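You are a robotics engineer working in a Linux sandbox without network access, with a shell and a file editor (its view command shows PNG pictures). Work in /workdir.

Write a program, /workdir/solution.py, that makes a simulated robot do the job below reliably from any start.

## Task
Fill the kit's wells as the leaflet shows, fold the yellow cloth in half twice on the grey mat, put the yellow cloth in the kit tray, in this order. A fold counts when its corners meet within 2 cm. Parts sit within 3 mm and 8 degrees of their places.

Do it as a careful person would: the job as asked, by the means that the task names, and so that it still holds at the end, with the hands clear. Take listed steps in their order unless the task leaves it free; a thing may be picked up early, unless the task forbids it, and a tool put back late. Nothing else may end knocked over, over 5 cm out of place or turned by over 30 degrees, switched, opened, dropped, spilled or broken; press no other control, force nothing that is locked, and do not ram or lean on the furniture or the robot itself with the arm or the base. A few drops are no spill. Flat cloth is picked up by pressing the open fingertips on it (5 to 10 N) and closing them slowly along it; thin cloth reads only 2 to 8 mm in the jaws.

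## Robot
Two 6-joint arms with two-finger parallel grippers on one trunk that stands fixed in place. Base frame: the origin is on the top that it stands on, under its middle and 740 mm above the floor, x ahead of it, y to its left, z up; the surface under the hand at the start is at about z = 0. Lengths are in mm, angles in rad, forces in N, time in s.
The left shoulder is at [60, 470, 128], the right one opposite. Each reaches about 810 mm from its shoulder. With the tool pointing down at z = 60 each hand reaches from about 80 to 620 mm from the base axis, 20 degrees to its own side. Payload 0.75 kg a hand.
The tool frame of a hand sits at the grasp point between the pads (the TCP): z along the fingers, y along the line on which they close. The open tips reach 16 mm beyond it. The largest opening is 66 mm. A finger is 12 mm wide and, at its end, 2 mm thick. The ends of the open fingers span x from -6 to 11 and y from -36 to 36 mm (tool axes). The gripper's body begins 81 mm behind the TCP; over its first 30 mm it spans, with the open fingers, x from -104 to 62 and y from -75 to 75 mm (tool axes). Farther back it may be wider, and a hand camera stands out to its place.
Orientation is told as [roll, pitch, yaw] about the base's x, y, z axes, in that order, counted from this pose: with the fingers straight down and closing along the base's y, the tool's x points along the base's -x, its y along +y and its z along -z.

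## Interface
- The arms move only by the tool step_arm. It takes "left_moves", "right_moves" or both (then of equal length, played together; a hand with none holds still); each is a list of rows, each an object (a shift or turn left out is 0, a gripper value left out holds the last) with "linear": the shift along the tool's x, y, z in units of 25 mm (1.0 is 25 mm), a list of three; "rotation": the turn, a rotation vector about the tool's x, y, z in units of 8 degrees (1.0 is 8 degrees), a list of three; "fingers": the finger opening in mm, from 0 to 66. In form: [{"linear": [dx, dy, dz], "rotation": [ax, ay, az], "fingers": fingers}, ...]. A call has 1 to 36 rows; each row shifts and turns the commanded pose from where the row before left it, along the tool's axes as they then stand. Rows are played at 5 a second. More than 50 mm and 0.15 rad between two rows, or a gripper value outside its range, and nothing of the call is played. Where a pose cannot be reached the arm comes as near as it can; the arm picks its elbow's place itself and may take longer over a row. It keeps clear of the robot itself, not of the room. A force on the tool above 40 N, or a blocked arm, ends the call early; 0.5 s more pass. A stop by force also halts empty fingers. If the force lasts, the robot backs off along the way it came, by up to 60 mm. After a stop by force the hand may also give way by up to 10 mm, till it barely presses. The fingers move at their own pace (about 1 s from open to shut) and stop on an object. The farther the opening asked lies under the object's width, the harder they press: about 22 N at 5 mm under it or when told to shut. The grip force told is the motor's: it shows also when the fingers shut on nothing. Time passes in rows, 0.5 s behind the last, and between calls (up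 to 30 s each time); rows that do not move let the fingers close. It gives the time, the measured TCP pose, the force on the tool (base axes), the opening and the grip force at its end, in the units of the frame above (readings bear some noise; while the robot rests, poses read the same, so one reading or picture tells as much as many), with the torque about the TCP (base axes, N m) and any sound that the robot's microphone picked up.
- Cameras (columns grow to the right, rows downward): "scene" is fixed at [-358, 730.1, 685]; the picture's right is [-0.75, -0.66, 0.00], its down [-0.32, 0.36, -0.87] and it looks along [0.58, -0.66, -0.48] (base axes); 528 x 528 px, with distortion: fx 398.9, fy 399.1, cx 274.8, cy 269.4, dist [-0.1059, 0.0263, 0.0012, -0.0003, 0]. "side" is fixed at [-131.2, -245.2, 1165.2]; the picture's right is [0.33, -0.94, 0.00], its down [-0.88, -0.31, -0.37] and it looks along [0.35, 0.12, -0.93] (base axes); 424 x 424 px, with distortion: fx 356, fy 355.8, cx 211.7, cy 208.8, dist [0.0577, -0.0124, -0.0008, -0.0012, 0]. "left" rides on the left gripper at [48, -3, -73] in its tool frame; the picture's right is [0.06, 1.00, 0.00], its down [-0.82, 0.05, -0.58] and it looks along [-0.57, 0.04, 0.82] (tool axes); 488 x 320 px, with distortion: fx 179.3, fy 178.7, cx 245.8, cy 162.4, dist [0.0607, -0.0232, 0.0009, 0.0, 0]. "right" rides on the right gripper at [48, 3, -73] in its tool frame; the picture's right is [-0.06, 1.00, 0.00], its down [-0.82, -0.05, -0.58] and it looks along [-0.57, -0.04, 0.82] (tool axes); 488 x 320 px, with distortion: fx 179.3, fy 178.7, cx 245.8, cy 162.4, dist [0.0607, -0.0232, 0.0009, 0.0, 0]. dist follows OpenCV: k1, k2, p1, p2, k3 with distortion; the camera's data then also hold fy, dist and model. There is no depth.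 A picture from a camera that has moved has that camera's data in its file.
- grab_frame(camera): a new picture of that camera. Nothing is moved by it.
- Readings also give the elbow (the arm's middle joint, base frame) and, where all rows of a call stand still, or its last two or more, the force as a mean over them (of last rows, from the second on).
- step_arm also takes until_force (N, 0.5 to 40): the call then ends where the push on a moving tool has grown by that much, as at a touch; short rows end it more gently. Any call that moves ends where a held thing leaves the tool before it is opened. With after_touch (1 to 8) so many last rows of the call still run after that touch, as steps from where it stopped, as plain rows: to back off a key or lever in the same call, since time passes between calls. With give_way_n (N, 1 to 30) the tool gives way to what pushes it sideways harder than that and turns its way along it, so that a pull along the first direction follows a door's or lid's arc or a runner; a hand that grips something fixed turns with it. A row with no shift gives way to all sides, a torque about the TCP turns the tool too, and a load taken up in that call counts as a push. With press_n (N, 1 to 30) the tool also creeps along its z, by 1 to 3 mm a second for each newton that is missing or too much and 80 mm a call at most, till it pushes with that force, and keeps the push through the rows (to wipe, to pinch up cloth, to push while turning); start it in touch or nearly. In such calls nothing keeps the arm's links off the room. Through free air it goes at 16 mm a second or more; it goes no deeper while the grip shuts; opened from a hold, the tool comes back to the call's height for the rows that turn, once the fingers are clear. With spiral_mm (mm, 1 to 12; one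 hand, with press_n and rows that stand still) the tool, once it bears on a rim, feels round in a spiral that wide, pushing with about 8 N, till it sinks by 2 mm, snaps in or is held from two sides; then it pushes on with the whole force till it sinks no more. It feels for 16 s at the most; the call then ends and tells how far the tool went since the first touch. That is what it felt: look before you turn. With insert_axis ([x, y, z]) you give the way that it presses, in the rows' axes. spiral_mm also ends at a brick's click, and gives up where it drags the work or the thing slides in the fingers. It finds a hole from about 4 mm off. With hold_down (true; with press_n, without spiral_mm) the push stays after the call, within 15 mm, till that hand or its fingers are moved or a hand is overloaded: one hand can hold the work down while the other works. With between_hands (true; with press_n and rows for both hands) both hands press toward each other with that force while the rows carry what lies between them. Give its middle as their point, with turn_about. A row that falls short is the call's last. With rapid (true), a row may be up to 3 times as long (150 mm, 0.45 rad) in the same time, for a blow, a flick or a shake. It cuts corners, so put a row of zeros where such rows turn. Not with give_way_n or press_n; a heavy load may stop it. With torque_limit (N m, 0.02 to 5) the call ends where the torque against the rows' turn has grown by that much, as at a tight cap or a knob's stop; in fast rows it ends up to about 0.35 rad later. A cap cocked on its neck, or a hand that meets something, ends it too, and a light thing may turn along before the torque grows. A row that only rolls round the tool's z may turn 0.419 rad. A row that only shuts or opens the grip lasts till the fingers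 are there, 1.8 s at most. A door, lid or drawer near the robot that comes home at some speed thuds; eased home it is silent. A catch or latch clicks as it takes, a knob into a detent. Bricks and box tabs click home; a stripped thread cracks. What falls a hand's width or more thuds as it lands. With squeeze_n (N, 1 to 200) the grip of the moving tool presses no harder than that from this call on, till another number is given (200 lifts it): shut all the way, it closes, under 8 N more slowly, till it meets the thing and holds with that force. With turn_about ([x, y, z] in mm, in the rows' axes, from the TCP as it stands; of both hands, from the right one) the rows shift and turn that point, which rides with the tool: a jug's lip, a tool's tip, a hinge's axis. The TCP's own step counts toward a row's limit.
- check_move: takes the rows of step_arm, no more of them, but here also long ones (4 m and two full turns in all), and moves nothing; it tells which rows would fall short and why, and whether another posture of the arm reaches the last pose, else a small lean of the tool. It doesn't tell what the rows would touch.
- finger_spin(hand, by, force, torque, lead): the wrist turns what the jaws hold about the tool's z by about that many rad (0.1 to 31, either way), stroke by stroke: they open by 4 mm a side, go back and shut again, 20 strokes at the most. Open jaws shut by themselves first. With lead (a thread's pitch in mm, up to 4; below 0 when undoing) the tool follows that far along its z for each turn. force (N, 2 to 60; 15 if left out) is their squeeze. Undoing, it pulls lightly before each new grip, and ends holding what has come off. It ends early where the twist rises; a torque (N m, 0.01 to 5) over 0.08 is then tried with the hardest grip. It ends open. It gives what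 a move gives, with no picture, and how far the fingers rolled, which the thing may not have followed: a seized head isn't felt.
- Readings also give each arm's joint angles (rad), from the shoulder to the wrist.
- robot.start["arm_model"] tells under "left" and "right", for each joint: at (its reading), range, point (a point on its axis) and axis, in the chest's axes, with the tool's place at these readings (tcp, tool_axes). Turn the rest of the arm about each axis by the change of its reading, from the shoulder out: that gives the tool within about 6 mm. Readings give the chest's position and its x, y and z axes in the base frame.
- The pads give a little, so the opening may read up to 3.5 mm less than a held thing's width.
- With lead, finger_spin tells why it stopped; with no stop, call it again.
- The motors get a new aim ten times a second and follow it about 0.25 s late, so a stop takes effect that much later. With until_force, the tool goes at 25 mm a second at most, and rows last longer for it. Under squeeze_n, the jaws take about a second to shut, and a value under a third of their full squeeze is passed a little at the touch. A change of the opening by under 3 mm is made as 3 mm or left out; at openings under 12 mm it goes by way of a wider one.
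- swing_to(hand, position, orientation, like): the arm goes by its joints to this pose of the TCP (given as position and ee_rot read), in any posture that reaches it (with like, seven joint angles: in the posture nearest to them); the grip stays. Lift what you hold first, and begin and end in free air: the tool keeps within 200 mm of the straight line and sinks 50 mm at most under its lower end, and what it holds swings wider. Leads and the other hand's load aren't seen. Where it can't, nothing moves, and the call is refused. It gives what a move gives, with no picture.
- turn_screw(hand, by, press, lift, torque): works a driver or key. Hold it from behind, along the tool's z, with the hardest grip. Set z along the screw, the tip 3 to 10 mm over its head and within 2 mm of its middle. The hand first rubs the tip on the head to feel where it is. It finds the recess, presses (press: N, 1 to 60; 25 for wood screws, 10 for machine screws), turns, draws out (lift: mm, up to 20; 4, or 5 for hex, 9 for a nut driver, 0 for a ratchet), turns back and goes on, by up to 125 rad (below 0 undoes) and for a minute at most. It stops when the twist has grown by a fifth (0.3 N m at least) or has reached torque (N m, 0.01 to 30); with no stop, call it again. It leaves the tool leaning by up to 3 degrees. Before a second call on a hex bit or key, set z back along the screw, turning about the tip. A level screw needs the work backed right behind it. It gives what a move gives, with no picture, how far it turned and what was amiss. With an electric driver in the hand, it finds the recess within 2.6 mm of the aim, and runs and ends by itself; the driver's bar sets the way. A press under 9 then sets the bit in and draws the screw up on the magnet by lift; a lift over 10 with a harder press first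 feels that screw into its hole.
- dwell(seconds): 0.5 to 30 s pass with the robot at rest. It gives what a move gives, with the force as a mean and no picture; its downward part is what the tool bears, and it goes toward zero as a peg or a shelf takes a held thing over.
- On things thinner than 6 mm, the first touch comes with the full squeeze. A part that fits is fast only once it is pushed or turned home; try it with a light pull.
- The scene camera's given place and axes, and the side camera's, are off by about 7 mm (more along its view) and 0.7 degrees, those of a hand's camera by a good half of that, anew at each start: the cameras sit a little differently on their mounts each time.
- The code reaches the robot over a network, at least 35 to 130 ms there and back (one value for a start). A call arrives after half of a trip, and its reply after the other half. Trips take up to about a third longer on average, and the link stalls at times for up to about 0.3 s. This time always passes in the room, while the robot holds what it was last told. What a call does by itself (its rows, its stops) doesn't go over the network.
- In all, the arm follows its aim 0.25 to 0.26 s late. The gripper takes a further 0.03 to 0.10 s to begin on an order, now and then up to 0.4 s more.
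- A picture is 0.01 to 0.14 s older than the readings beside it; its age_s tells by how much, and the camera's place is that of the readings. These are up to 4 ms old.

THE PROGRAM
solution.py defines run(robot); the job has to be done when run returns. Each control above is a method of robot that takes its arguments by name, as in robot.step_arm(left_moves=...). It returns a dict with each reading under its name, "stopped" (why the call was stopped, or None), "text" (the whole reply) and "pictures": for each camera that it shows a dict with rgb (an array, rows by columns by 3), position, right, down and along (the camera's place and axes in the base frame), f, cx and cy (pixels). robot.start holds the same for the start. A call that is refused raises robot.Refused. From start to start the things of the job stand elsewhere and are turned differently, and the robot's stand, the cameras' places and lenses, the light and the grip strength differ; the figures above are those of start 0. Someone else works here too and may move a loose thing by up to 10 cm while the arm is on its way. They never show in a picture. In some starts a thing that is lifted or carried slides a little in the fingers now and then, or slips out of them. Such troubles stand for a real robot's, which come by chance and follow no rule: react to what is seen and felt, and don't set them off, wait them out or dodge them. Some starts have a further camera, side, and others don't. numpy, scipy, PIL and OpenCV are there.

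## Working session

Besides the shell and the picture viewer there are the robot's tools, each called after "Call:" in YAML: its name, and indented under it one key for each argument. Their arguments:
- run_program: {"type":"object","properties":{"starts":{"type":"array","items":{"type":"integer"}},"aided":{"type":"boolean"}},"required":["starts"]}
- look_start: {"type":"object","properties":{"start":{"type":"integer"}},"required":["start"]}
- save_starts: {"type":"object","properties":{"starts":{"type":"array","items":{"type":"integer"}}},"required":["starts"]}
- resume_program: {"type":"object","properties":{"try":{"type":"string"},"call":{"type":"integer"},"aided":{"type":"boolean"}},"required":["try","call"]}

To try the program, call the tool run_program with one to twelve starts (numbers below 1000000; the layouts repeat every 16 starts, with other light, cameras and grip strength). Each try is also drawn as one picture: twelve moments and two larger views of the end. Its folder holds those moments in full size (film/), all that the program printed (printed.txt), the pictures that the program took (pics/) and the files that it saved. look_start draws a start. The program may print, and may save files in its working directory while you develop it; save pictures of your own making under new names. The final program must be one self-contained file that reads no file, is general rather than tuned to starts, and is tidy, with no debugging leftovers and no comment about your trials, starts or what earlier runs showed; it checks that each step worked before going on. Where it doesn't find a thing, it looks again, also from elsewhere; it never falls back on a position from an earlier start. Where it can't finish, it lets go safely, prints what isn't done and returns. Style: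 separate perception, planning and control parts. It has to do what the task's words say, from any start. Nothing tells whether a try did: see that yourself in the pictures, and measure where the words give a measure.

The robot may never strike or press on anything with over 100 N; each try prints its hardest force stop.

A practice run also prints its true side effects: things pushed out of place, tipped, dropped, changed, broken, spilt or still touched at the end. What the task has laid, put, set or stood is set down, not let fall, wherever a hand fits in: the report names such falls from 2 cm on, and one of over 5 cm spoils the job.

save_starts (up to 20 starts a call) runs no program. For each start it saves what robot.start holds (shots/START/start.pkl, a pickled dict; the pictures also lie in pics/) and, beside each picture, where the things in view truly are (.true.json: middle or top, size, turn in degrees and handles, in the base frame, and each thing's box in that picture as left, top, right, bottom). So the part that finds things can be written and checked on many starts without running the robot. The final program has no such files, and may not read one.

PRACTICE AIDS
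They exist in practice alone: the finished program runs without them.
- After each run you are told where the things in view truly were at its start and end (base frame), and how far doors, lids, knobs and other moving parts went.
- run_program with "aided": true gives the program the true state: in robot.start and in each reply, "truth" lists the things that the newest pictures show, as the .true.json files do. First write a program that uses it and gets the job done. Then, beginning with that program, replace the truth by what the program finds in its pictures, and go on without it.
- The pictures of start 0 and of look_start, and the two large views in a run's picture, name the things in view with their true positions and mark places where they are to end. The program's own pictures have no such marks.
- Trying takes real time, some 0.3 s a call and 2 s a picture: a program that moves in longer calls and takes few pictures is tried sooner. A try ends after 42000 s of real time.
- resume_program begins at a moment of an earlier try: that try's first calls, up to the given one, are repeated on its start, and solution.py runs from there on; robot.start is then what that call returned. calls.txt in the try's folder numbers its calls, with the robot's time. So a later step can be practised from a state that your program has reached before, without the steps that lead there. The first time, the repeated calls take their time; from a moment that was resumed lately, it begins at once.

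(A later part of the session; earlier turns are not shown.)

```bash
cd /workdir && cat src/55_cloth_plans.py
```

```text
# ======================================================================================
# Planning: sweeps with the cloth
# ======================================================================================

# How a hand may lean: about the line on which its fingers close, and toward the inner finger.
LEVEL_LEANS = grid([0, -7, 7, -14, 14, -21, 21, -28, 28], [0]) * DEG
FREE_LEANS = np.r_[grid([0, -7, 7, -14, 14, -21, 21, -28, 28, -38, 38, -50, 50], [0]), grid([0, -14, 14, -28, 28, -42, 42], [-18, 18]),
                   grid([0, -20, 20, -38, 38], [-38, 38])] * DEG
HOVER = 90.0
RELEASE_GAP, DRAW_OFF = 13.0, 24.0
IMPOSSIBLE = -500


@dataclass
class Stop:
    """A place that the fingertips pass and the way from them in which the inner finger lies.

    The hand may turn from that way by play.  If it is to be level, both fingertips are equally high.
    """
    point: np.ndarray
    inner: np.ndarray
    play: float = 0.0
    level: bool = False


@dataclass
class Sweep:
    """The tool poses of one hand from its pinch to its release; side is that of the inner finger along the tool's y."""
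    poses: list
    surfaces: list
    side: int
    gap: float
    merit: float


def rate(room, ease=1.0):
    """What it costs to have this little room round an arm, and this little ease in its joints."""
    return room - 16 + 30 * np.minimum(ease - 0.3, 0) - 1e3 * ((room < 2) | (ease < 0.04))


class Choices:
    """All ways in which a hand can stand at each of its stops, and how good they are by room and reach."""

    def __init__(self, arm, scene, stops, gap, side):
        self.side, self.gap, self.stages = side, gap, []
        for stop in stops:
            body = tips = hand_points(gap if stop is stops[0] else 8)
            if stop is stops[-1] and self.stages:
                body = np.r_[body, hand_points(RELEASE_GAP + 5)[::2] - side * DRAW_OFF * Y]
            leans = FREE_LEANS if self.stages and not stop.level else LEVEL_LEANS
            stances = np.array([(*lean, turn) for lean in leans for turn in {0, -stop.play, stop.play}])
            yaw = bearing(side * stop.inner) - np.pi / 2
            poses = [tool_pose(stop.point, yaw + turn, pitch, -side * toward) * Pose(-TIP) for pitch, toward, turn in stances]
            poses = [pose.shifted(max(0.1 - pose(tips)[:, 2].min(), 0) * Z) for pose in poses]
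            joints = np.array([arm.joints(pose) for pose in poses])
            ease = np.array([arm.margin(q) for q in joints])
            kept = np.flatnonzero(ease >= min(0.04, ease.max()))
            poses, surfaces = [poses[index] for index in kept], np.float32([arm.surfaces(q, body) for q in joints[kept]])
            merit = rate(self.room(scene, surfaces), ease[kept]) - 5 * norm(stances[kept] * [1, 1.5, 3])
            if not self.stages:
                above = [arm.joints(pose.shifted(HOVER * Z)) for pose in poses]
                merit += rate(self.room(scene, np.array([arm.surfaces(q, body) for q in above])), np.array([arm.margin(q) for q in above])) / 2
                merit -= 20 * stances[kept, 0] ** 2
            good = np.argsort(-merit)[:40]
            self.stages.append(([poses[index] for index in good], joints[kept][good], surfaces[good], merit[good], stances[kept, 0][good]))

    @staticmethod
    def room(scene, surfaces):
        return room_for(scene, np.maximum(surfaces[:, 0], [-np.inf, -np.inf, 0]))

    def best(self, stiffness, others=None):
        """The best sweep, if twisting the cloth costs stiffness and the other arm has these surfaces at the stops."""
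        totals, trails, last = np.zeros(1), [[]], None
        for index, (_, joints, surfaces, merit, pitches) in enumerate(self.stages):
            if others is not None:
                merit = merit + rate(room_beside(others[index], surfaces))
            table = totals[:, None] + merit
            if last is not None:
                steps = abs(last[0][:, None] - joints)[..., 3:].max(-1)
                table = table - 6 * steps - 1e3 * (steps > 2.6) - stiffness * abs(last[1][:, None] - pitches)
            totals, trails, last = table.max(0), [trails[before] + [choice] for choice, before in enumerate(table.argmax(0))], (joints, pitches)
        chosen = list(zip(self.stages, trails[totals.argmax()]))
        return Sweep([stage[0][choice] for stage, choice in chosen], [stage[2][choice] for stage, choice in chosen],
                     self.side, self.gap, totals.max())


def merit_of(sweeps):
    return sum(sweep.merit for sweep in sweeps.values())


def best_sweeps(arms, scene, stops, gap, stiffness):
    """The best way to take one hand, or both together, through their stops, leaning as room and reach need."""
    choices = {name: [Choices(arms[name], scene, own, gap, side) for side in (1, -1)] for name, own in stops.items()}

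    def best(name, others=None):
        return max((choice.best(stiffness, others) for choice in choices[name]), key=lambda sweep: sweep.merit)

    alone = {name: best(name) for name in stops}
    if len(stops) == 1 or merit_of(alone) < IMPOSSIBLE:
        return alone
    plans = []
    for first, second in itertools.permutations(stops):
        plan = {first: best(first, [[stop.point + np.outer(np.arange(0, 240, 20), Z)] * 2 for stop in stops[second]])}
        for name, other in ((second, first), (first, second), (second, first)):
            plan[name] = best(name, plan[other].surfaces)
        plans.append(plan)
    return max(plans, key=merit_of)


def is_clear_between(arms, scene, sweeps):
    """Whether there is room and reach on the legs from stop to stop too."""
    paths = joint_paths(arms, {name: sweep.poses for name, sweep in sweeps.items()}, 200)
    surfaces = {name: np.array([arms[name].surfaces(q, hand_points(8)) for q in path]) for name, path in paths.items()}
    if len(sweeps) == 2 and min(room_beside(*pair) for pair in zip(*surfaces.values())) <= 0:
        return False
    return all(Choices.room(scene, surfaces[name]).min() > 0 and min(map(arms[name].margin, path)) > -0.1 for name, path in paths.items())


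def plan_sweeps(arms, scene, stops, gap, stiffness=0.0):
    """The sweeps through the stops; None if there is no room or reach for them."""
    for part in ({name: own[:1] for name, own in stops.items()}, stops):
        sweeps = best_sweeps(arms, scene, part, gap, stiffness)
        if merit_of(sweeps) < IMPOSSIBLE:
            return None
    if not is_clear_between(arms, scene, sweeps):
        LOG("not clear between")
        return None
    return sweeps


# ======================================================================================
# Planning: what to do with the cloth
# ======================================================================================

SPREAD_GAP, FOLD_GAP, RIDGE_GAP, STOW_GAP = 42, 44, 38, 38
# Where the folded edge is laid, the best place first, and the way there: x in that place's frame, z, and a swerve in degrees.
STRIP_PLACES = [placed(x, y, -37 * DEG) * Pose(50 * X) for x, y in ((210, 112), (212, 124), (198, 112), (200, 126), (225, 124))]
STRIP_WAY = [(-178, 155, 0), (-158, 129, 0), (-113, 117, 0), (-22, 26, 0), (0, 7, 0)]
PACKET_PLACES = [placed(x, y, yaw * DEG) for x, y, yaw in ((182, 58, -128), (190, 55, -135), (172, 72, -135), (195, 70, -128), (172, 58, -150))]
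PACKET_WAY = [(-190, 155, -20), (-170, 129, -20), (-133, 116, 0), (-48, 25, 0), (-30, 11, 0), (0, 9, 0)]
BEHIND_FOLD = -57 * X


@dataclass
class Move:
    """Something to do with the cloth: the hands' sweeps, where its middle will lie then, and how hard the fingertips press at first."""
    kind: str
    sweeps: dict
    middle: np.ndarray
    force: float

    @property
    def is_drag(self):
        """Whether the cloth is only drawn over the table, from one stop to another."""
        return all(len(sweep.poses) == 2 for sweep in self.sweeps.values())


def turning(start, end, share):
    return heading(bearing(start) + share * wrap(bearing(end) - bearing(start)))


def line_across(start, end):
    """A frame midway between two points with its y toward the second, and half their distance."""
    return placed(*(start + end)[:2] / 2, bearing(np.cross(end - start, Z))), norm(end - start) / 2


def middle_line(outline, way):
    """The same for the line that halves the cloth across this way."""
    tips = outline.quad(way)
    return line_across(*(tips[[0, 3]] + tips[[1, 2]]) / 2)


def gate_of(scene):
    """A frame in the gap between the mast and the nearest part in its well, with its x on the way into the tray's bay."""
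    part = min(PARTS, key=lambda part: norm(scene.tray(part.well.p)))
    well = at_height(scene.tray(part.well.p), 0)
    return line_across(ROBOT_FOOTPRINTS[0][2] * unit(well), well - part.radius * unit(well))[0]


def edge_options(outline, creased):
    """Pairs of corners to lift the cloth by, anticlockwise, those first that are likeliest to be the ends of one of its edges.

    Each comes with whether that is sure, which it isn't near the creased places.
    """
    corners, options = outline.corners(), []
    merits = {corner: corner.merit * all(norm((corner.tip - place)[:2]) > 70 for place in creased) for corner in corners}
    for first, second in itertools.permutations(corners, 2):
        edge, way = outline.edge(first, second), unit(second.tip - first.tip)
        if len(edge) <= len(outline.points) / 2 and 225 < norm(second.tip - first.tip) < 345:
            passed = max([c.merit for c in corners if 0 < (c.place - first.place) % len(outline.points) < len(edge) + 30], default=0)
            bow = abs(np.cross(edge - first.tip, way)[:, 2]).max()
            straight, whole = np.exp(-(bow / 30) ** 2), np.exp(-((norm(np.diff(edge, axis=0)).sum() - CLOTH_SIDE) / 30) ** 2)
            sure = min(merits[first], merits[second]) > 0.45 + 0.2 * way[1] and bow < 24 and whole > 0.5
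            options.append((merits[first] + merits[second] + straight + whole - 0.5 * passed + sure * (3 - way[1] / 2), first, second, sure))
    return [option[1:] for option in sorted(options, key=lambda option: -option[0])]


def spread_stops(pinches, place):
    """Stops that lift the cloth till it hangs from both hands, and lay it out along a frame's x, with the held edge tucked in at its origin."""
    way = np.sign(place.R[0, 0])
    ends = np.array([pinches[name].point for name in ("right", "left")])
    across, half, stops = unit(ends[1] - ends[0]), norm(ends[1] - ends[0]) / 2, {}
    inner = np.sign(pinches["left"].inner @ np.cross(across, Z)) * way * place.R[:, 0]
    path = [(-268, 300), (-258, 240), (-215, 218), (-113, 105), (-40, 25), (0, 6)]
    for name, side in (("right", -1), ("left", 1)):
        pinch = pinches[name]
        halfway = (ends.mean(0) + place(path[0][0] * X)) / 2 + side * (half - 3) * turning(across, way * place.R[:, 1], 0.5)
        stops[name] = [pinch, Stop(pinch.point - side * 3 * across + 70 * Z, pinch.inner, 20 * DEG),
                       Stop(halfway + 220 * Z, turning(pinch.inner, inner, 0.5), 20 * DEG)]
        stops[name] += [Stop(place([x, way * side * half, z]), inner) for x, z in path]
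    return stops


def folding_stops(line, spots, place, way):
    """Stops that pinch the cloth at spots along a frame's y, lift it till its halves hang together, and lay it down by a way to a place.

    Its free end brushes the table in passing and so trails flat, and the rest comes down drawn tight.
    With a swerve the left hand starts farther back, turned by that angle about the right one, and so brushes longer.
    """
    stops = {}
    for name, y in spots.items():
        slack = y - np.sign(y)
        stops[name] = [Stop(line(y * Y), -line.R[:, 0]), Stop(line([0, slack, 153]), -line.R[:, 0])]
        for x, z, swerve in way:
            frame = place * placed(x, spots["right"], swerve * DEG)
            stops[name].append(Stop(frame([0, slack - spots["right"], z]), -frame.R[:, 0], level=z < 30))
    return stops


def in_a_row(made, kind):
    return len(list(itertools.takewhile(lambda move: move.startswith(kind), made[::-1])))


class ClothPlanner:
    """Gives the moves for which there is room and reach, the best first."""

    def __init__(self, arms, scene):
        self.arms, self.scene = arms, scene
        far_edge = grid([132], np.linspace(-170, 170, 12), [5])
        squares = [placed(x, 165, 0) for x in range(255, 210, -5)]
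        self.square = next((square for square in squares if room_for(scene, square(far_edge)) > 10), squares[-1])

    def next_moves(self, outline, folds, made, left_at):
        """Moves that bring the job on from so many folds; made lists the kinds of move so far, and left_at is where the fingers last let go."""
        if folds:
            yield from self.second_folds(outline) if folds == 1 else self.stows(outline)
            yield from self.shifts(outline, (STRIP_PLACES, PACKET_PLACES)[folds - 1][0](BEHIND_FOLD))
            yield from self.hangs(outline, left_at[-1])
        else:
            if outline.has_folds(0, np.clip(1.5 * (len(made) - 7), 0, 12)):
                yield from self.first_folds(outline)
            yield from self.opening_moves(outline, made, left_at)

    def opening_moves(self, outline, made, left_at):
        pulled, slid, share = in_a_row(made, "pull"), in_a_row(made, "slide"), outline.area / CLOTH_SIDE ** 2
        if made == ["misfold"] or (share < 0.5 and pulled >= 4) or (share < 0.3 and in_a_row(made, "hang") == 1):
            yield from self.hangs(outline, left_at[-1])
        if (in_a_row(made, "spread") and share > 0.75) or (0 < slid < 3 and share < 0.95):
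            way = 1 if made[-1].endswith("near") else -1
            for sign in (1, -1):
                yield from itertools.islice(self.unrollings(outline, sign * way), 1)
        pulls = self.pulls(outline, left_at[-1] if pulled else np.inf)
        if len(made) < 2 or (share > 0.9 and pulled < 4):
            yield from itertools.islice(pulls, 1)
        for first, second, sure in edge_options(outline, [] if pulled or slid else left_at)[:5] if share > 0.4 else []:
            if sure or pulled >= 5:
                yield from itertools.islice(self.spreads(outline, first, second), 1)
        yield from pulls

    def moves(self, kind, stops, middle, gap, force, stiffness=20):
        """The move through these stops, or none if it can't be made."""
        sweeps = plan_sweeps(self.arms, self.scene, stops, gap, stiffness)
        return [Move(kind, sweeps, middle, force)] if sweeps else []

    def drags(self, kind, point, shift, middle):
        """Moves that draw a point of the cloth along under the shut fingertips of either hand."""
        for name, yaw in itertools.product(self.arms, np.array([0, 90, 45, -45]) * DEG):
            yield from self.moves(kind, {name: [Stop(place, heading(yaw), level=True) for place in (point, point + shift)]}, middle, 0, 6)

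    def lies_free(self, points, margin):
        """Whether these points are on the mat and clear of all things."""
        return room_for(self.scene, points + margin * Z) > margin and (abs(self.scene.mat.inverse()(points)[:, :2]) <= MAT_HALF[:2] + 1).all()

    def pull_options(self, outline, last):
        """Corners and shifts to draw them outward by, those first that take up most slack and leave the cloth nearest to its place."""
        corners, options = outline.outer_corners(), []
        for index, corner in enumerate(corners):
            others = np.roll([other.tip for other in corners], -index, 0)[1:]
            spans, full = norm(corner.tip - others), (CLOTH_SIDE - 4) * np.sqrt([1, 2, 1])
            ways = unit(np.linspace(unit(corner.tip - others[0]), unit(corner.tip - others[2]), 9))
            for shift in (ways[:, None] * np.arange(30, 340, 15)[:, None]).reshape(-1, 3):
                goal = corner.tip + shift
                drawn = norm(goal - others)
                tips = np.r_[[goal], goal + np.minimum(drawn, full)[:, None] * unit(others - goal)]
                taken_up = np.minimum(drawn - spans, np.maximum(np.minimum(4 * (full - spans - 6), 1.2 * (full - spans) + 30), 0))
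                merit = taken_up @ [1, 0.5, 1] * (0.6 + 0.4 * corner.merit) * (0.4 if norm(corner.tip - last) < 60 else 1)
                (x, y, _), middle = self.square.inverse()([goal, tips.mean(0)])
                merit -= norm(middle * [1, 0.6, 0]) ** 2 / 60 + (abs(x) - 0.75 * abs(y)) ** 2 / 80 + 0.05 * norm(shift)
                if x < 146 and y < 222:
                    options.append((merit, corner, shift, tips))
        for _, corner, shift, tips in sorted(options, key=lambda option: -option[0]):
            trail = np.r_[np.linspace(tips, np.roll(tips, 1, 0), 12).reshape(-1, 3), np.linspace(corner.tip, tips[0], 12)]
            if room_for(self.scene, trail + 6 * Z) > 6 and self.lies_free(tips[:1], 6):
                yield corner, shift

    def pulls(self, outline, last):
        """Moves that draw a corner outward over the table."""
        for corner, shift in itertools.islice(self.pull_options(outline, last), 0, 90, 3):
            point = outline.foothold(corner.tip, corner.inward, 12)
            if point is not None:
                LOG("PULL", corner.tip, shift, WHICH(corner), round(norm(point - corner.tip)))
                yield from itertools.islice(self.drags("pull", point, shift, self.square(-20 * X)), 1)

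    def shifts(self, outline, goal):
        """Moves that draw the folded cloth to a goal by its leading edge."""
        shift = goal - outline.centre
        lead = outline.points[(unit(outline.points - outline.centre) @ shift).argmax()]
        return self.drags("shift", lead - 25 * unit(shift), shift, goal) if norm(shift) > 25 else []

    def spreads(self, outline, first, second):
        """Moves that lift the cloth by a pair of corners and lay it out, away from the robot or toward it."""
        inner = np.cross(Z, unit(second.tip - first.tip))
        points = [outline.foothold(corner.tip, inner, SPREAD_GAP) for corner in (first, second)]
        if any(point is None for point in points) or norm(points[0] - points[1]) < 190:
            return
        options = [("spread away", ("right", "left"), placed(103, 0, 0))]
        options += [("spread near", ("left", "right"), placed(x, y, np.pi)) for x, y in ((-155, 40), (-145, 30), (-130, 30), (-120, 10))]
        for kind, names, place in options:
            pinches, place = {name: Stop(point, inner) for name, point in zip(names, points)}, self.square * place
            if unit(pinches["left"].point - pinches["right"].point)[1] > -0.2:
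                LOG("SPREAD", kind, place.p, [(c.tip[:2], WHICH(c)) for c in (first, second)])
                yield from self.moves(kind, spread_stops(pinches, place), place(-130 * X), SPREAD_GAP, 5, stiffness=0)

    def unrollings(self, outline, way):
        """Moves that draw the spread cloth away (way 1) or near (-1), so that a tuck in the trailing edge rolls out."""
        edge, _ = line_across(*outline.quad(way * X)[1:3])
        for shift in grid([65, 50], [0, 20, -20, 40, -40, 60, -60], [0]) @ edge.R.T:
            if self.lies_free(outline.points[::10] + shift, 4):
                stops = [Stop(edge(-25 * X) + step, edge.R[:, 1]) for step in (0, shift)]
                yield from self.moves("slide away" if way > 0 else "slide near", {"left": stops}, outline.centre + shift, 60, 6)

    def hangs(self, outline, fold):
        """Moves that lift the top layer by a corner far from a fold till all folds fall open, and lay the cloth out again."""
        corners = sorted(outline.corners(), key=lambda corner: -norm(corner.tip - fold) - 40 * corner.merit)
        for corner, (x, y, yaw) in itertools.product(corners, ((110, 125, 47), (80, 140, 58), (-95, 110, 125))):
            point, place = outline.foothold(corner.tip, corner.inward, SPREAD_GAP), self.square * placed(x, y, yaw * DEG)
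            if point is not None:
                LOG("HANG", corner.tip, WHICH(corner), yaw)
                stops = [Stop(point, corner.inward, 15 * DEG), Stop(point + 90 * Z, corner.inward, 20 * DEG)]
                stops += [Stop(place([x, 0, z]), -place.R[:, 0], play * DEG) for x, z, play in ((-270, 340, 40), (-200, 240, 20), (25, 35, 0), (-5, 6, 0))]
                yield from self.moves("hang", {"left": stops}, place(-170 * X), SPREAD_GAP, 2, stiffness=0)

    def first_folds(self, outline):
        """Moves that pinch the flat cloth at both ends of its middle line, and lay it down as a strip."""
        line, half = middle_line(outline, X)
        for place in STRIP_PLACES:
            stops = folding_stops(line, {"right": 20 - half, "left": half - 20}, place, STRIP_WAY)
            yield from self.moves("first fold", stops, place(BEHIND_FOLD), FOLD_GAP, 8)

    def second_folds(self, outline):
        """Moves that pinch both layers of the strip at the ends of its middle line, and lay it down as a packet that faces the gate."""
        tips = outline.quad(X)
        along = max(tips[1] - tips[0], tips[3] - tips[0], key=norm)
        line, half = middle_line(outline, along * np.sign(along @ gate_of(self.scene).R[:, 0]))
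        for place in PACKET_PLACES:
            stops = folding_stops(line, {"right": half - 14, "left": 22 - half}, place, PACKET_WAY)
            yield from self.moves("second fold", stops, place(BEHIND_FOLD), FOLD_GAP, 8)

    def stows(self, outline):
        """Moves that take the packet by its raised fold and draw it low over the rim into the tray's bay, so that it never hangs."""
        gate, tray = gate_of(self.scene), self.scene.tray
        tips = outline.quad(gate.R[:, 0])
        back, edge = (tips[0] + tips[3]) / 2, line_across(*tips[1:3])[0]
        way = [Stop(gate([x, 0, z]), -gate.R[:, 0]) for x, z in ((-25, 53), (40, 58))]
        way += [Stop(tray(point), tray.R @ heading(turn * DEG), level=point[2] < 40) for point, turn in
                (((-42, 55, 58), 75), ((-38, -10, 48), 90), ((-34, -42, 30), 90), ((-32, -62, TRAY_FLOOR + 10), 90))]
        for deeper, height, force in ((0, 5.5, 0), (8, 0, 7), (8, 0, 9)):
            point = edge([edge.inverse()(back)[0] + 124 + (STOW_GAP - deeper) / 2, 0, height])
            stops = [Stop(point, -edge.R[:, 0]), Stop(point + edge.R @ [5, 0, 25], -edge.R[:, 0])] + way
            yield from self.moves("stow", {"right": stops}, at_height(tray(-32 * X), 0), STOW_GAP + deeper, force)


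def cloth_lookouts(arm, spot, spread):
    """Tool poses from which a hand's camera sees the table round a spot, strip by strip, from as nearly above as it can."""
    toward = np.sign(arm.shoulder[1])
    poses = []
    for x, y in np.array([(-0.45, 0.95), (0.45, 0.3), (-0.45, -0.3), (0.45, -0.95)]) * [spread, toward * spread]:
        target = at_height(spot, 0) + [x, y, 0]
        options = (gaze(arm, target + [0, toward * 70, height] + back * unit((arm.shoulder - target) * [1, 1, 0]), target, -toward * 90 * DEG)
                   for back in (0, 40, -40, 80, -80, 120, 170, 230, 300) for height in (330, 290))
        poses += itertools.islice((pose for pose in options if arm.margin(arm.joints(pose)) > 0.06), 1)
    return poses


def gaze(arm, eye, spot, yaw):
    """A tool pose with the camera at eye that has a spot in the part of its picture that the fingers leave free."""
    level = tool_pose([0, 0, 0], yaw).R
    sight, wanted = level @ unit([-0.25, 0, 1]), unit(spot - eye)
    R = rotation(unit(np.cross(sight, wanted)) * np.arccos(sight @ wanted)) @ level
    return Pose(eye - R @ arm.mount.p, R)
```

```bash
cd /workdir && cat src/65_grips.py src/84_cloth.py
```

```text
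class Grips:
    """The hands as they drag, pinch, carry and release the cloth."""

    def __init__(self, driver, scene):
        self.driver, self.scene, self.hands = driver, scene, driver.hands

    def park(self, name):
        """Takes a hand out of the other's way; that one gives way first if it has to."""
        try:
            if norm(self.hands[name].goal.p - PARKS[name].p) > 30:
                self.driver.swing(self.scene, name, PARKS[name], FULL_GAP)
        except Hindered:
            for each in (OTHER[name], name):
                self.driver.swing(self.scene, each, PARKS[each], FULL_GAP)

    def approach(self, sweeps):
        """Brings the hands above their first stops."""
        if "right" not in sweeps:
            self.park("right")
        elif norm((self.hands["left"].goal.p - sweeps["right"].poses[0].p)[:2]) < 300:
            self.park("left")
        for name in sorted(sweeps, reverse=True):
            self.driver.swing(self.scene, name, sweeps[name].poses[0].shifted(HOVER * Z), sweeps[name].gap)

    def hover(self, sweeps, height):
        goals = {name: sweep.poses[0].shifted(height * Z) for name, sweep in sweeps.items()}
        if any(norm(self.hands[name].goal.p - goal.p) > 1 for name, goal in goals.items()) and self.driver.move(goals, speed=120):
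            raise Hindered("a hand met something")

    def set_down(self, sweeps, tolerance, force):
        """Presses the fingertips on the cloth with a force; with none, they just stand at their height."""
        above = {name: sweep.poses[0].shifted(12 * Z) for name, sweep in sweeps.items()}
        self.hover(sweeps, 32)
        for name in sweeps:
            self.hands[name].accept()
        if self.driver.move(above, speed=50):
            raise Hindered("a hand met something")
        self.driver.settle(above, tolerance=tolerance, tries=4, upright=0 if force else 1)
        self.driver.move({name: sweep.poses[0] for name, sweep in sweeps.items()}, speed=25)
        LOG("touch", *[f"{name[0]} {(sweep.poses[0].inverse()(self.hands[name].pose(TIP)) - TIP) * [1, -sweep.side, -1]}" for name, sweep in sweeps.items()])
        if force:
            self.driver.press(sweeps, force)

    def drag(self, move):
        """Draws the cloth along under the fingertips."""
        self.set_down(move.sweeps, 3.0, move.force)
        self.driver.move({name: sweep.poses[1] for name, sweep in move.sweeps.items()}, speed=60)
        self.driver.relax()
        self.lift(move.sweeps)

    def lay(self, move):
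        """Grasps the cloth, takes it through the stops and lets go."""
        if move.kind == "second fold":
            self.pinch_in_turn(move.sweeps, move.force)
        elif move.kind == "stow":
            self.clasp(move.sweeps, move.force)
        else:
            self.pinch(move.sweeps, move.force)
        SNAP(move.kind + " pinch")
        self.carry(move.sweeps, slice(1, 3))
        SNAP(move.kind + " hang")
        self.carry(move.sweeps, slice(3, None))
        self.driver.settle({name: sweep.poses[-1] for name, sweep in move.sweeps.items()}, tolerance=1.5, tries=2, upright=1)
        SNAP(move.kind + " land")
        self.let_go(move.sweeps, drawn=move.kind != "second fold")

    def pinch(self, sweeps, force):
        """Presses the open fingertips on the cloth and shuts them along it."""
        self.set_down(sweeps, 1.0, force)
        self.driver.shut_slowly(sweeps)
        self.check_hold(sweeps)

    def pinch_in_turn(self, sweeps, force):
        """Pinches with the right hand and raises that ridge, so that it runs on through all layers to where the left one pinches."""
        right, left = ({name: sweeps[name]} for name in ("right", "left"))
        self.hover(sweeps, 32)
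        self.pinch(right, force)
        self.driver.move({"right": sweeps["right"].poses[0].shifted(25 * Z), "left": self.hands["left"].goal}, 50, {"left": RIDGE_GAP})
        SNAP("tent")
        self.pinch(left, force)

    def clasp(self, sweeps, force):
        """Shuts the outer finger on a fold that lies before the inner one."""
        self.set_down(sweeps, 1.2, force)
        self.driver.slide_fingers({name: sweep.side for name, sweep in sweeps.items()}, 0)
        self.check_hold(sweeps)

    def check_hold(self, names):
        self.driver.relax()
        LOG("pinched", *[f"{name[0]} {round(self.hands[name].force[2])}N gap {self.hands[name].gap}" for name in names])
        if min(self.hands[name].gap for name in names) < 0.7:
            raise Hindered("a hand has missed the cloth")

    def carry(self, sweeps, stops):
        """Takes the hands through some of their stops together, to the end even if the cloth slips from one."""
        routes = {name: sweep.poses[stops] for name, sweep in sweeps.items()}
        for _ in range(4):
            if not self.driver.move(routes, speed=105):
                return
            passed = min(np.argmin([norm(pose.p - self.hands[name].pose.p) for pose in route]) for name, route in routes.items())
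            routes = {name: route[passed:] for name, route in routes.items()}

    def let_go(self, sweeps, drawn):
        """Opens the hands a little and draws them on, so that the pinched ridge falls over as a fold; if not drawn it stays raised."""
        self.driver.grip({name: self.hands[name].gap + RELEASE_GAP for name in sweeps})
        if drawn:
            self.driver.move({name: self.hands[name].goal.shifted(3 * Z - DRAW_OFF * sweep.side * unit(sweep.poses[-1].R[:, 1] * [1, 1, 0]))
                              for name, sweep in sweeps.items()}, speed=60)
        self.lift(sweeps)

    def give_up(self, sweeps):
        """Smooths out what the hands have pinched, and leaves them clear of it."""
        self.driver.relax()
        self.driver.slide_fingers(dict.fromkeys(sweeps, 0), max(sweep.gap for sweep in sweeps.values()) + 4)
        self.lift(sweeps)

    def lift(self, names):
        self.driver.move({name: self.hands[name].goal.shifted(70 * Z) for name in names}, speed=80)


# ======================================================================================
# The job: the cloth
# ======================================================================================

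class Cloth:
    """Opens and folds the cloth and lays it in the tray, judging from its outline after each move what has to come next."""

    FOLDS_AFTER = {"hang": 0, "first fold": 1, "second fold": 2}
    MOST_MOVES = 45

    def __init__(self, driver, scene, outline):
        self.driver, self.scene, self.outline = driver, scene, outline
        self.grips, self.planner = Grips(driver, scene), ClothPlanner(driver.arms, scene)
        self.folds, self.made, self.left_at = 0, [], []

    def fold_twice(self):
        self.look(self.outline.centre)
        self.work_till(lambda: self.folds == 2)

    def stow(self):
        self.work_till(lambda: self.outline.lies_in_bay(self.scene.tray))
        if self.folds < 2:
            raise Unfinished("the cloth lies in the tray, but its folds have shifted")

    def work_till(self, is_done):
        failures, shifted = 0, False
        for _ in range(self.MOST_MOVES):
            moves = list(itertools.islice(self.planner.next_moves(self.outline, self.folds, self.made, self.left_at), failures + 1))
            if not moves:
                raise Unfinished("the hands can't get at the cloth")
            move, spot = moves[-1], self.outline.centre
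            LOG("MOVE", move.kind, round(merit_of(move.sweeps)), {n: (s.poses[0](TIP), np.round(s.poses[0].R[:, 2] * 100), np.round(s.poses[-1].R[:, 2] * 100)) for n, s in move.sweeps.items()})
            try:
                self.grips.approach(move.sweeps)
                shifted = not shifted and any(self.outline.has_moved(self.driver.look(name)) for name in move.sweeps)
                if not shifted:
                    self.make(move)
                    failures, spot = 0, move.middle
            except Hindered as reason:
                LOG("HINDERED", reason)
                failures += 1
            self.look(spot)
            if self.folds and not self.outline.has_folds(self.folds):
                self.folds, self.made = 0, ["misfold"]
            if is_done():
                return
        raise Unfinished("the cloth doesn't come to lie as it should")

    def make(self, move):
        try:
            self.grips.drag(move) if move.is_drag else self.grips.lay(move)
        except Hindered:
            self.grips.give_up(move.sweeps)
            raise
        self.folds = self.FOLDS_AFTER.get(move.kind, self.folds)
        self.made.append(move.kind)
        self.left_at = [move.sweeps[name].poses[-1](TIP) for name in sorted(move.sweeps)]

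    def look(self, spot):
        """Finds the cloth's outline round a spot; looks on where it goes out of sight, and elsewhere if it isn't there."""
        views, elsewhere, unsure = [], list(SEARCH_SPOTS), 0
        while unsure < 3:
            name = "right" if spot[1] < -100 else "left"
            self.grips.park(OTHER[name])
            for pose in cloth_lookouts(self.driver.arms[name], spot, (150, 90, 70)[self.folds]):
                with contextlib.suppress(Hindered):
                    self.driver.swing(self.scene, name, pose, FULL_GAP)
                views.append(self.driver.look(name))
            self.outline = Outline(views, self.scene, spot, 400, 2)
            if self.outline.area < 0.05 * CLOTH_SIDE ** 2:
                if not elsewhere:
                    raise Unfinished("the cloth can't be found")
                spot, views = elsewhere.pop(), []
            elif self.outline.sure.mean() > 0.97:
                break
            else:
                spot, unsure = self.outline.points[~self.outline.sure].mean(0), unsure + 1
        LOOKED(self, len(views))


# ======================================================================================
# The job as a whole
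# ======================================================================================

def run(robot):
    driver, undone = Driver(robot), ["fill the wells", "fold the cloth twice", "put the folded cloth in the tray"]
    try:
        scene, outline = survey(driver)
        kit, cloth = Kit(driver, scene), Cloth(driver, scene, outline)
        kit.fill()
        undone.pop(0)
        cloth.fold_twice()
        undone.pop(0)
        kit.check_tray()
        cloth.stow()
        print("Done: the wells are filled, and the cloth is folded twice and lies in the tray.")
    except (Unfinished, robot.Refused) as reason:
        print(f"Not done: {', '.join(undone)}.  Reason: {reason}.")
        with contextlib.suppress(robot.Refused):
            driver.retire()
```

```bash
cd /workdir && cat dev/job.py exps/037.py dev/snaps.py dev/peek.py dev/catch.py dev/an.py; cat dev/harness.py
```

```text
"""the whole job under the harness: logs the truth beside what the program sees"""
import os,re
from harness import *
from prog import *
START=int(re.search(r'start(\d+)',os.getcwd()).group(1)) if 'start' in os.getcwd() else 0
def ints(a): return np.round(a).astype(int).tolist()
class TimeUp(BaseException): pass
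def apart(r):
    C=r.corners(); return np.sort(norm(C[:,None]-C)[np.triu_indices(4,1)])
def hooks(r,cap=1e9,after=None):
    """after(r,cloth) runs after each look"""
    r.keep.update(looks=[],snaps=[]); survey0=P.survey; make0=P.Cloth.make; r.move=r.made=None
    def survey(d):
        scene,o=survey0(d); tc=r.truth['kit tray']['centre']; r.off=scene.tray*placed(tc[0],tc[1],0).inverse(); r.d=d
        r.keep.update(arms=d.arms,scene=scene,off=r.off); return scene,o
    def make(c,move): r.move=move; make0(c,move); r.made=move
    def which(c):
        dist=norm((r.off(r.corners())-c.tip)[:,:2]); return f'c{dist.argmin()}@{dist.min():.0f} m{c.merit:.2f}'
    def looked(c,n):
        idx=[i for i,x in enumerate(r.calls) if x['name']=='grab_frame'][-n]; C=r.off(r.corners()); t=r.truth['yellow cloth']; s,sk,st=c.outline.shape()
        m=r.made; r.made=None; kind=m.kind if m else 'none'; r.keep['looks'].append((kind,idx,len(r.calls)))
        seen=('| seen',round(c.outline.area/900),ints(s),round(sk/DEG,1),round(st,1),'ok' if c.outline.has_folds(c.folds) else 'not')
        if kind in ('first fold','second fold','stow'):
            end,way=(np.mean([s.poses[i](TIP) for s in m.sweeps.values()],0) for i in (-1,-2)); laid=placed(*end[:2],bearing(end-way))
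            r.say('RESULT',kind,'pairs',ints(apart(r)),'C',ints(laid.inverse()(C)),t['top_z'],*seen)
        else: r.say('LOOK',kind,n,ints(C),ints(apart(r)),t['lies_open'],t['top_z'],*seen)
        if after: after(r,c,kind)
        if r.time>cap and c.folds==0: raise TimeUp
    def snap(tag):
        if not tag.startswith(('second','tent')): return
        n0=len(r.calls); [r.d.look(n) for n in ('left','scene')]; r.keep['snaps'].append((tag,n0,len(r.calls)))
        sw=r.move.sweeps; a,b=(sw[n].poses[0 if tag.endswith(('tent','pinch')) else -1](TIP) for n in ('left','right')); f=line_across(a,b)[0]
        r.say(tag,ints(f.inverse()(r.off(r.corners()))),[ints(f.inverse()(h.pose(TIP))) for h in r.d.hands.values()],[h.gap for h in r.d.hands.values()])
    P.survey,P.Cloth.make,P.WHICH,P.LOOKED,P.SNAP=survey,make,which,looked,snap
def job(cap=1e9,after=None,before=None):
    def body(r):
        hooks(r,cap,after)
        if before: before(r)
        P.print=lambda *a: (r.say('PRINT',*a),print(*a))
        try: P.run(r)
        except TimeUp: r.say('time up')
    return harnessed(body)
import sys; sys.path.insert(0,'/workdir/dev')
from job import *
def before(r):
    line0=P.Kit.line_up; state=dict(done=True,n=0)
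    def line_up(k,part,hold,above):
        if not state['done'] and part is PARTS[(START//3)%5]:
            state['done']=True
            if START%3==0: raise Hindered('forced')
            r.say('forced tray shift'); k.scene.set_tray(k.scene.tray.nudged(np.array([-22,-14,0,0,0,.07])))
        return line0(k,part,hold,above)
    P.Kit.line_up=line_up
    if START%2==0:
        pinch0=P.Grips.pinch
        def pinch(g,sw,force):
            if list(sw)==['left'] and r.move.kind=='second fold' and not state['n']: state['n']=1; force=3; r.say('light press')
            pinch0(g,sw,force)
        P.Grips.pinch=pinch
def after(r,c,kind):
    if kind=='second fold' and START%2==0 and not r.keep.get('forced'):
        r.keep['forced']=True; c.outline.has_folds=lambda *a: False; r.say('forced misfold')
run=job(720,after,before)
import sys; sys.path.insert(0,'/workdir/dev')
from an import *
# usage: snaps.py pattern cols RUN...
ims=[];lab=[]
for run in sys.argv[3:]:
    L=load(run)
    for tag,a,b in sorted(L['keep'].get('snaps',[])+L['keep'].get('looks',[]),key=lambda t:t[1]):
        if __import__('re').search(sys.argv[1],tag):
            for c in L['calls'][a:b]:
                if c['name']=='grab_frame' and c['kw']['camera'] in('left','right'):
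                    ims.append(np.asarray(c['reply']['pictures'][c['kw']['camera']]['rgb'])[:260,50:440]); lab.append(f"{run[9:]} {tag} {c['kw']['camera'][0]}")
sheet(ims,int(sys.argv[2]),labels=lab)
import sys,re; sys.path.insert(0,'/workdir/dev')
from an import *
ims=[];lab=[]
for run in sys.argv[3:]:
    L=load(run)
    for tag,a,b in L['keep'].get('snaps',[]):
        if re.search(sys.argv[1],tag):
            for c in L['calls'][a:b]:
                if c['name']=='grab_frame' and c['kw']['camera']=='left':
                    im=np.asarray(c['reply']['pictures']['left']['rgb'])[95:165,150:330].astype(float)
                    ims.append(cv2.resize(np.clip(im*1.25,0,255),None,fx=3,fy=3,interpolation=cv2.INTER_CUBIC)); lab.append(f"{run[9:]} {tag}")
sheet(ims,int(sys.argv[2]),labels=lab)
import sys,re,glob; sys.path.insert(0,'/workdir/dev')
from an import *
def pose_of(L,c,hand):
    r=c['reply']; arm=L['keep']['arms'][hand]; e=r[hand+'_ee_rot']
    return arm.true_pose(arm.read_joints(tool_pose(r[hand+'_position'],e[2],e[1],e[0])))
def corners(L,c): return L['keep']['off'](np.array(c['truth']['yellow cloth']['own_corners']))
for run in sys.argv[1:]:
    txt=open(f'/workdir/runs/{run}/log.txt').read()
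    if 'RESULT1' not in txt: continue
    L=load(run); calls=L['calls']
    n1=int(re.findall(r'\[(\d+) \d+s\] RESULT1 ',txt)[0]); nf=[int(x) for x in re.findall(r'\[(\d+) \d+s\] fold1 pinch',txt) if int(x)<n1][-1]
    T=list(np.argsort(corners(L,calls[nf])[:,0])[:2]); B=[i for i in range(4) if i not in T]
    for n in [int(x) for x in re.findall(r'\[(\d+) \d+s\] touch.* l(?:eft)? ',txt) if int(x)>n1][:1]:
        C=corners(L,calls[n]); p=pose_of(L,calls[n+1],'left')
        u=unit(C[B[1]]-C[B[0]])*[1,1,0]; u*=np.sign(u[1]); w=np.cross(u,Z); mB=C[B].mean(0); mT=C[T].mean(0)
        ends=p(np.array([[-1,0,16],[9,0,16]])); low=ends[ends[:,2].argmin()]
        m=next(i for i in range(n+1,len(calls)) if calls[i]['name']=='grab_frame'); C2=corners(L,calls[m])
        sp=lambda C,I: norm((C[I[0]]-C[I[1]])[:2])
        cell=sp(C,B)/20; e=(p(TIP)-mB)@u
        print(run,f"eB {(e+cell/2)%cell-cell/2:5.1f} row {round(e/cell)} T-B along {(mT-mB)@u:5.1f} Tin {(mT-mB)@w:5.1f} low end in {(low-mB)@w:5.1f} z {low[2]:4.1f} lean {np.degrees(np.arcsin(p.R[:,2]@w)):4.0f} roll {np.degrees(p.R[2,1]):5.2f} yaw {np.degrees(np.arcsin(p.R[:,1]@w)):4.1f} F {calls[n+1]['reply']['left_wrist_force'][2]:4.1f} drawn T {sp(C,T)-sp(C2,T):3.0f} B {sp(C,B)-sp(C2,B):3.0f}")
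import sys,pickle,glob
sys.path.insert(0,'/workdir/dev')
import numpy as np, cv2
from prog import *
import prog as P
np.set_printoptions(precision=1,suppress=True,linewidth=200)
def load(run):
    f=open(glob.glob(f'/workdir/runs/{run}*/log.pkl')[0] if 'start' not in run else f'/workdir/runs/{run}/log.pkl','rb'); L=dict(calls=[])
    while True:
        try: x=pickle.load(f)
        except (EOFError,pickle.UnpicklingError): break
        L.update(x) if 'keep' in x else L['calls'].append(x)
    if 'first' in L.get('keep',{}): L['calls'][0]=L['keep']['first']
    return L
def sheet(ims,cols,path='/tmp/s.png',scale=1,labels=None):
    ims=[np.clip(i,0,255).astype(np.uint8) for i in ims]
    ims=[np.dstack([i]*3) if i.ndim==2 else i for i in ims]
    if scale!=1: ims=[cv2.resize(i,None,fx=scale,fy=scale,interpolation=cv2.INTER_CUBIC if scale>1 else cv2.INTER_AREA) for i in ims]
    h=max(i.shape[0] for i in ims); w=max(i.shape[1] for i in ims); rows=-(-len(ims)//cols)
    S=np.zeros((rows*h,cols*w,3),np.uint8)
    for k,i in enumerate(ims):
        i=i.copy()
        if labels: cv2.putText(i,str(labels[k]),(3,14),0,0.45,(255,0,255),1)
        S[k//cols*h:k//cols*h+i.shape[0],k%cols*w:k%cols*w+i.shape[1]]=i
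    cv2.imwrite(path,S[...,::-1])
def dots(im,px,col=(255,0,0),s=1,r=1):
    for p in np.reshape(px,(-1,2)):
        if abs(p).max()<5000: cv2.circle(im,tuple(int(round(v*16)) for v in ((p+.5)*s-.5)),int(r*16),col,-1,cv2.LINE_AA,4)
def big(v,s): return cv2.resize(np.clip(v.rgb,0,255).astype(np.uint8),None,fx=s,fy=s,interpolation=cv2.INTER_CUBIC)
def grabs(L,cam=None):
    return [(i,c) for i,c in enumerate(L['calls']) if c['name']=='grab_frame' and (cam is None or c['kw']['camera']==cam)]
def rebuild(L,upto=None):
    """driver + hand views from a log"""
    class R: start=L['calls'][0]['reply']
    d=Driver(R()); views=[]; mounts={'left':[],'right':[]}
    for i,c in enumerate(L['calls'][:upto]):
        if c['name']=='grab_frame':
            cam=c['kw']['camera']; v=View(c['reply']['pictures'][cam]); v.index=i; v.truth=c['truth']
            if cam in d.hands:
                h=d.hands[cam]; v.hand=cam; v.gap=h.gap; mounts[cam].append(h.read.inverse()*v.read_pose); views.append(v)
        elif 'left_position' in c['reply']: d.take(c['reply'])
    for n,a in d.arms.items():
        if mounts[n]: a.mount=Pose(np.mean([m.p for m in mounts[n]],0),Rotation.from_matrix([m.R for m in mounts[n]]).mean().as_matrix())
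    for v in views: a=d.arms[v.hand]; v.joints=a.read_joints(v.read_pose*a.mount.inverse())
    return d,views
def calibrated(run):
    """log, scene, all hand views with calibrated poses"""
    L=load(run); d,views=rebuild(L); arms=L['keep']['arms']
    for v in views:
        a=arms[v.hand]; v.joints=a.read_joints(v.read_pose*a.mount.inverse()); v.pose=a.true_pose(v.joints)*a.true_mount(); v.hide_fingers(a.true_mount())
    return L,L['keep']['scene'],views
import sys,pickle,time,traceback,shutil
sys.path.insert(0,'/workdir/dev')
import numpy as np
import prog as P
np.set_printoptions(precision=1,suppress=True,linewidth=200)
class Proxy:
    """records every call; keeps the truth; say() writes to log.txt"""
    def __init__(s,robot):
        s._r=robot; s.start=robot.start; s.Refused=robot.Refused; s.calls=[]; s.truth={}; s.t0=time.time(); s.time=0; s.f=open('log.txt','w'); s.keep={}; s.n=0; s.dump=open('log.pkl','wb')
        s._note('start',{},robot.start); shutil.copy('/workdir/dev/prog.py','prog_used.py')
    def _note(s,name,kw,r):
        for t in r.get('truth',[]) or []:
            if 'centre' in t and not(t['name']=='leaflet' and t['centre'][1]>500): s.truth[t['name']]=t
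        s.time=r.get('time',s.time); s.last=r
        pickle.dump(dict(name=name,kw=kw,reply=dict(r),truth=dict(s.truth),time=s.time),s.dump); s.calls.append(dict(name=name))
    def __getattr__(s,name):
        if name.startswith('_'): raise AttributeError(name)
        def call(**kw):
            r=getattr(s._r,name)(**kw); s.n+=1; s._note(name,kw,r)
            if r.get('stopped') and 'until_force' not in kw: s.say('STOP',r['stopped'][:150])
            return r
        return call
    def say(s,*a): print(f'[{s.n} {s.time:.0f}s]',*a,file=s.f,flush=True)
    def corners(s): return np.array(s.truth['yellow cloth']['own_corners'])
    def save(s): pickle.dump(dict(keep=s.keep),s.dump); s.dump.flush(); s.say('real',round(time.time()-s.t0))
def harnessed(body):
    def run(robot):
        r=Proxy(robot); P.LOG=r.say; P.ROBOT=r
        try: body(r)
        except BaseException: r.say(traceback.format_exc()); print(traceback.format_exc().splitlines()[-1][:80])
        finally: r.save()
    return run
```

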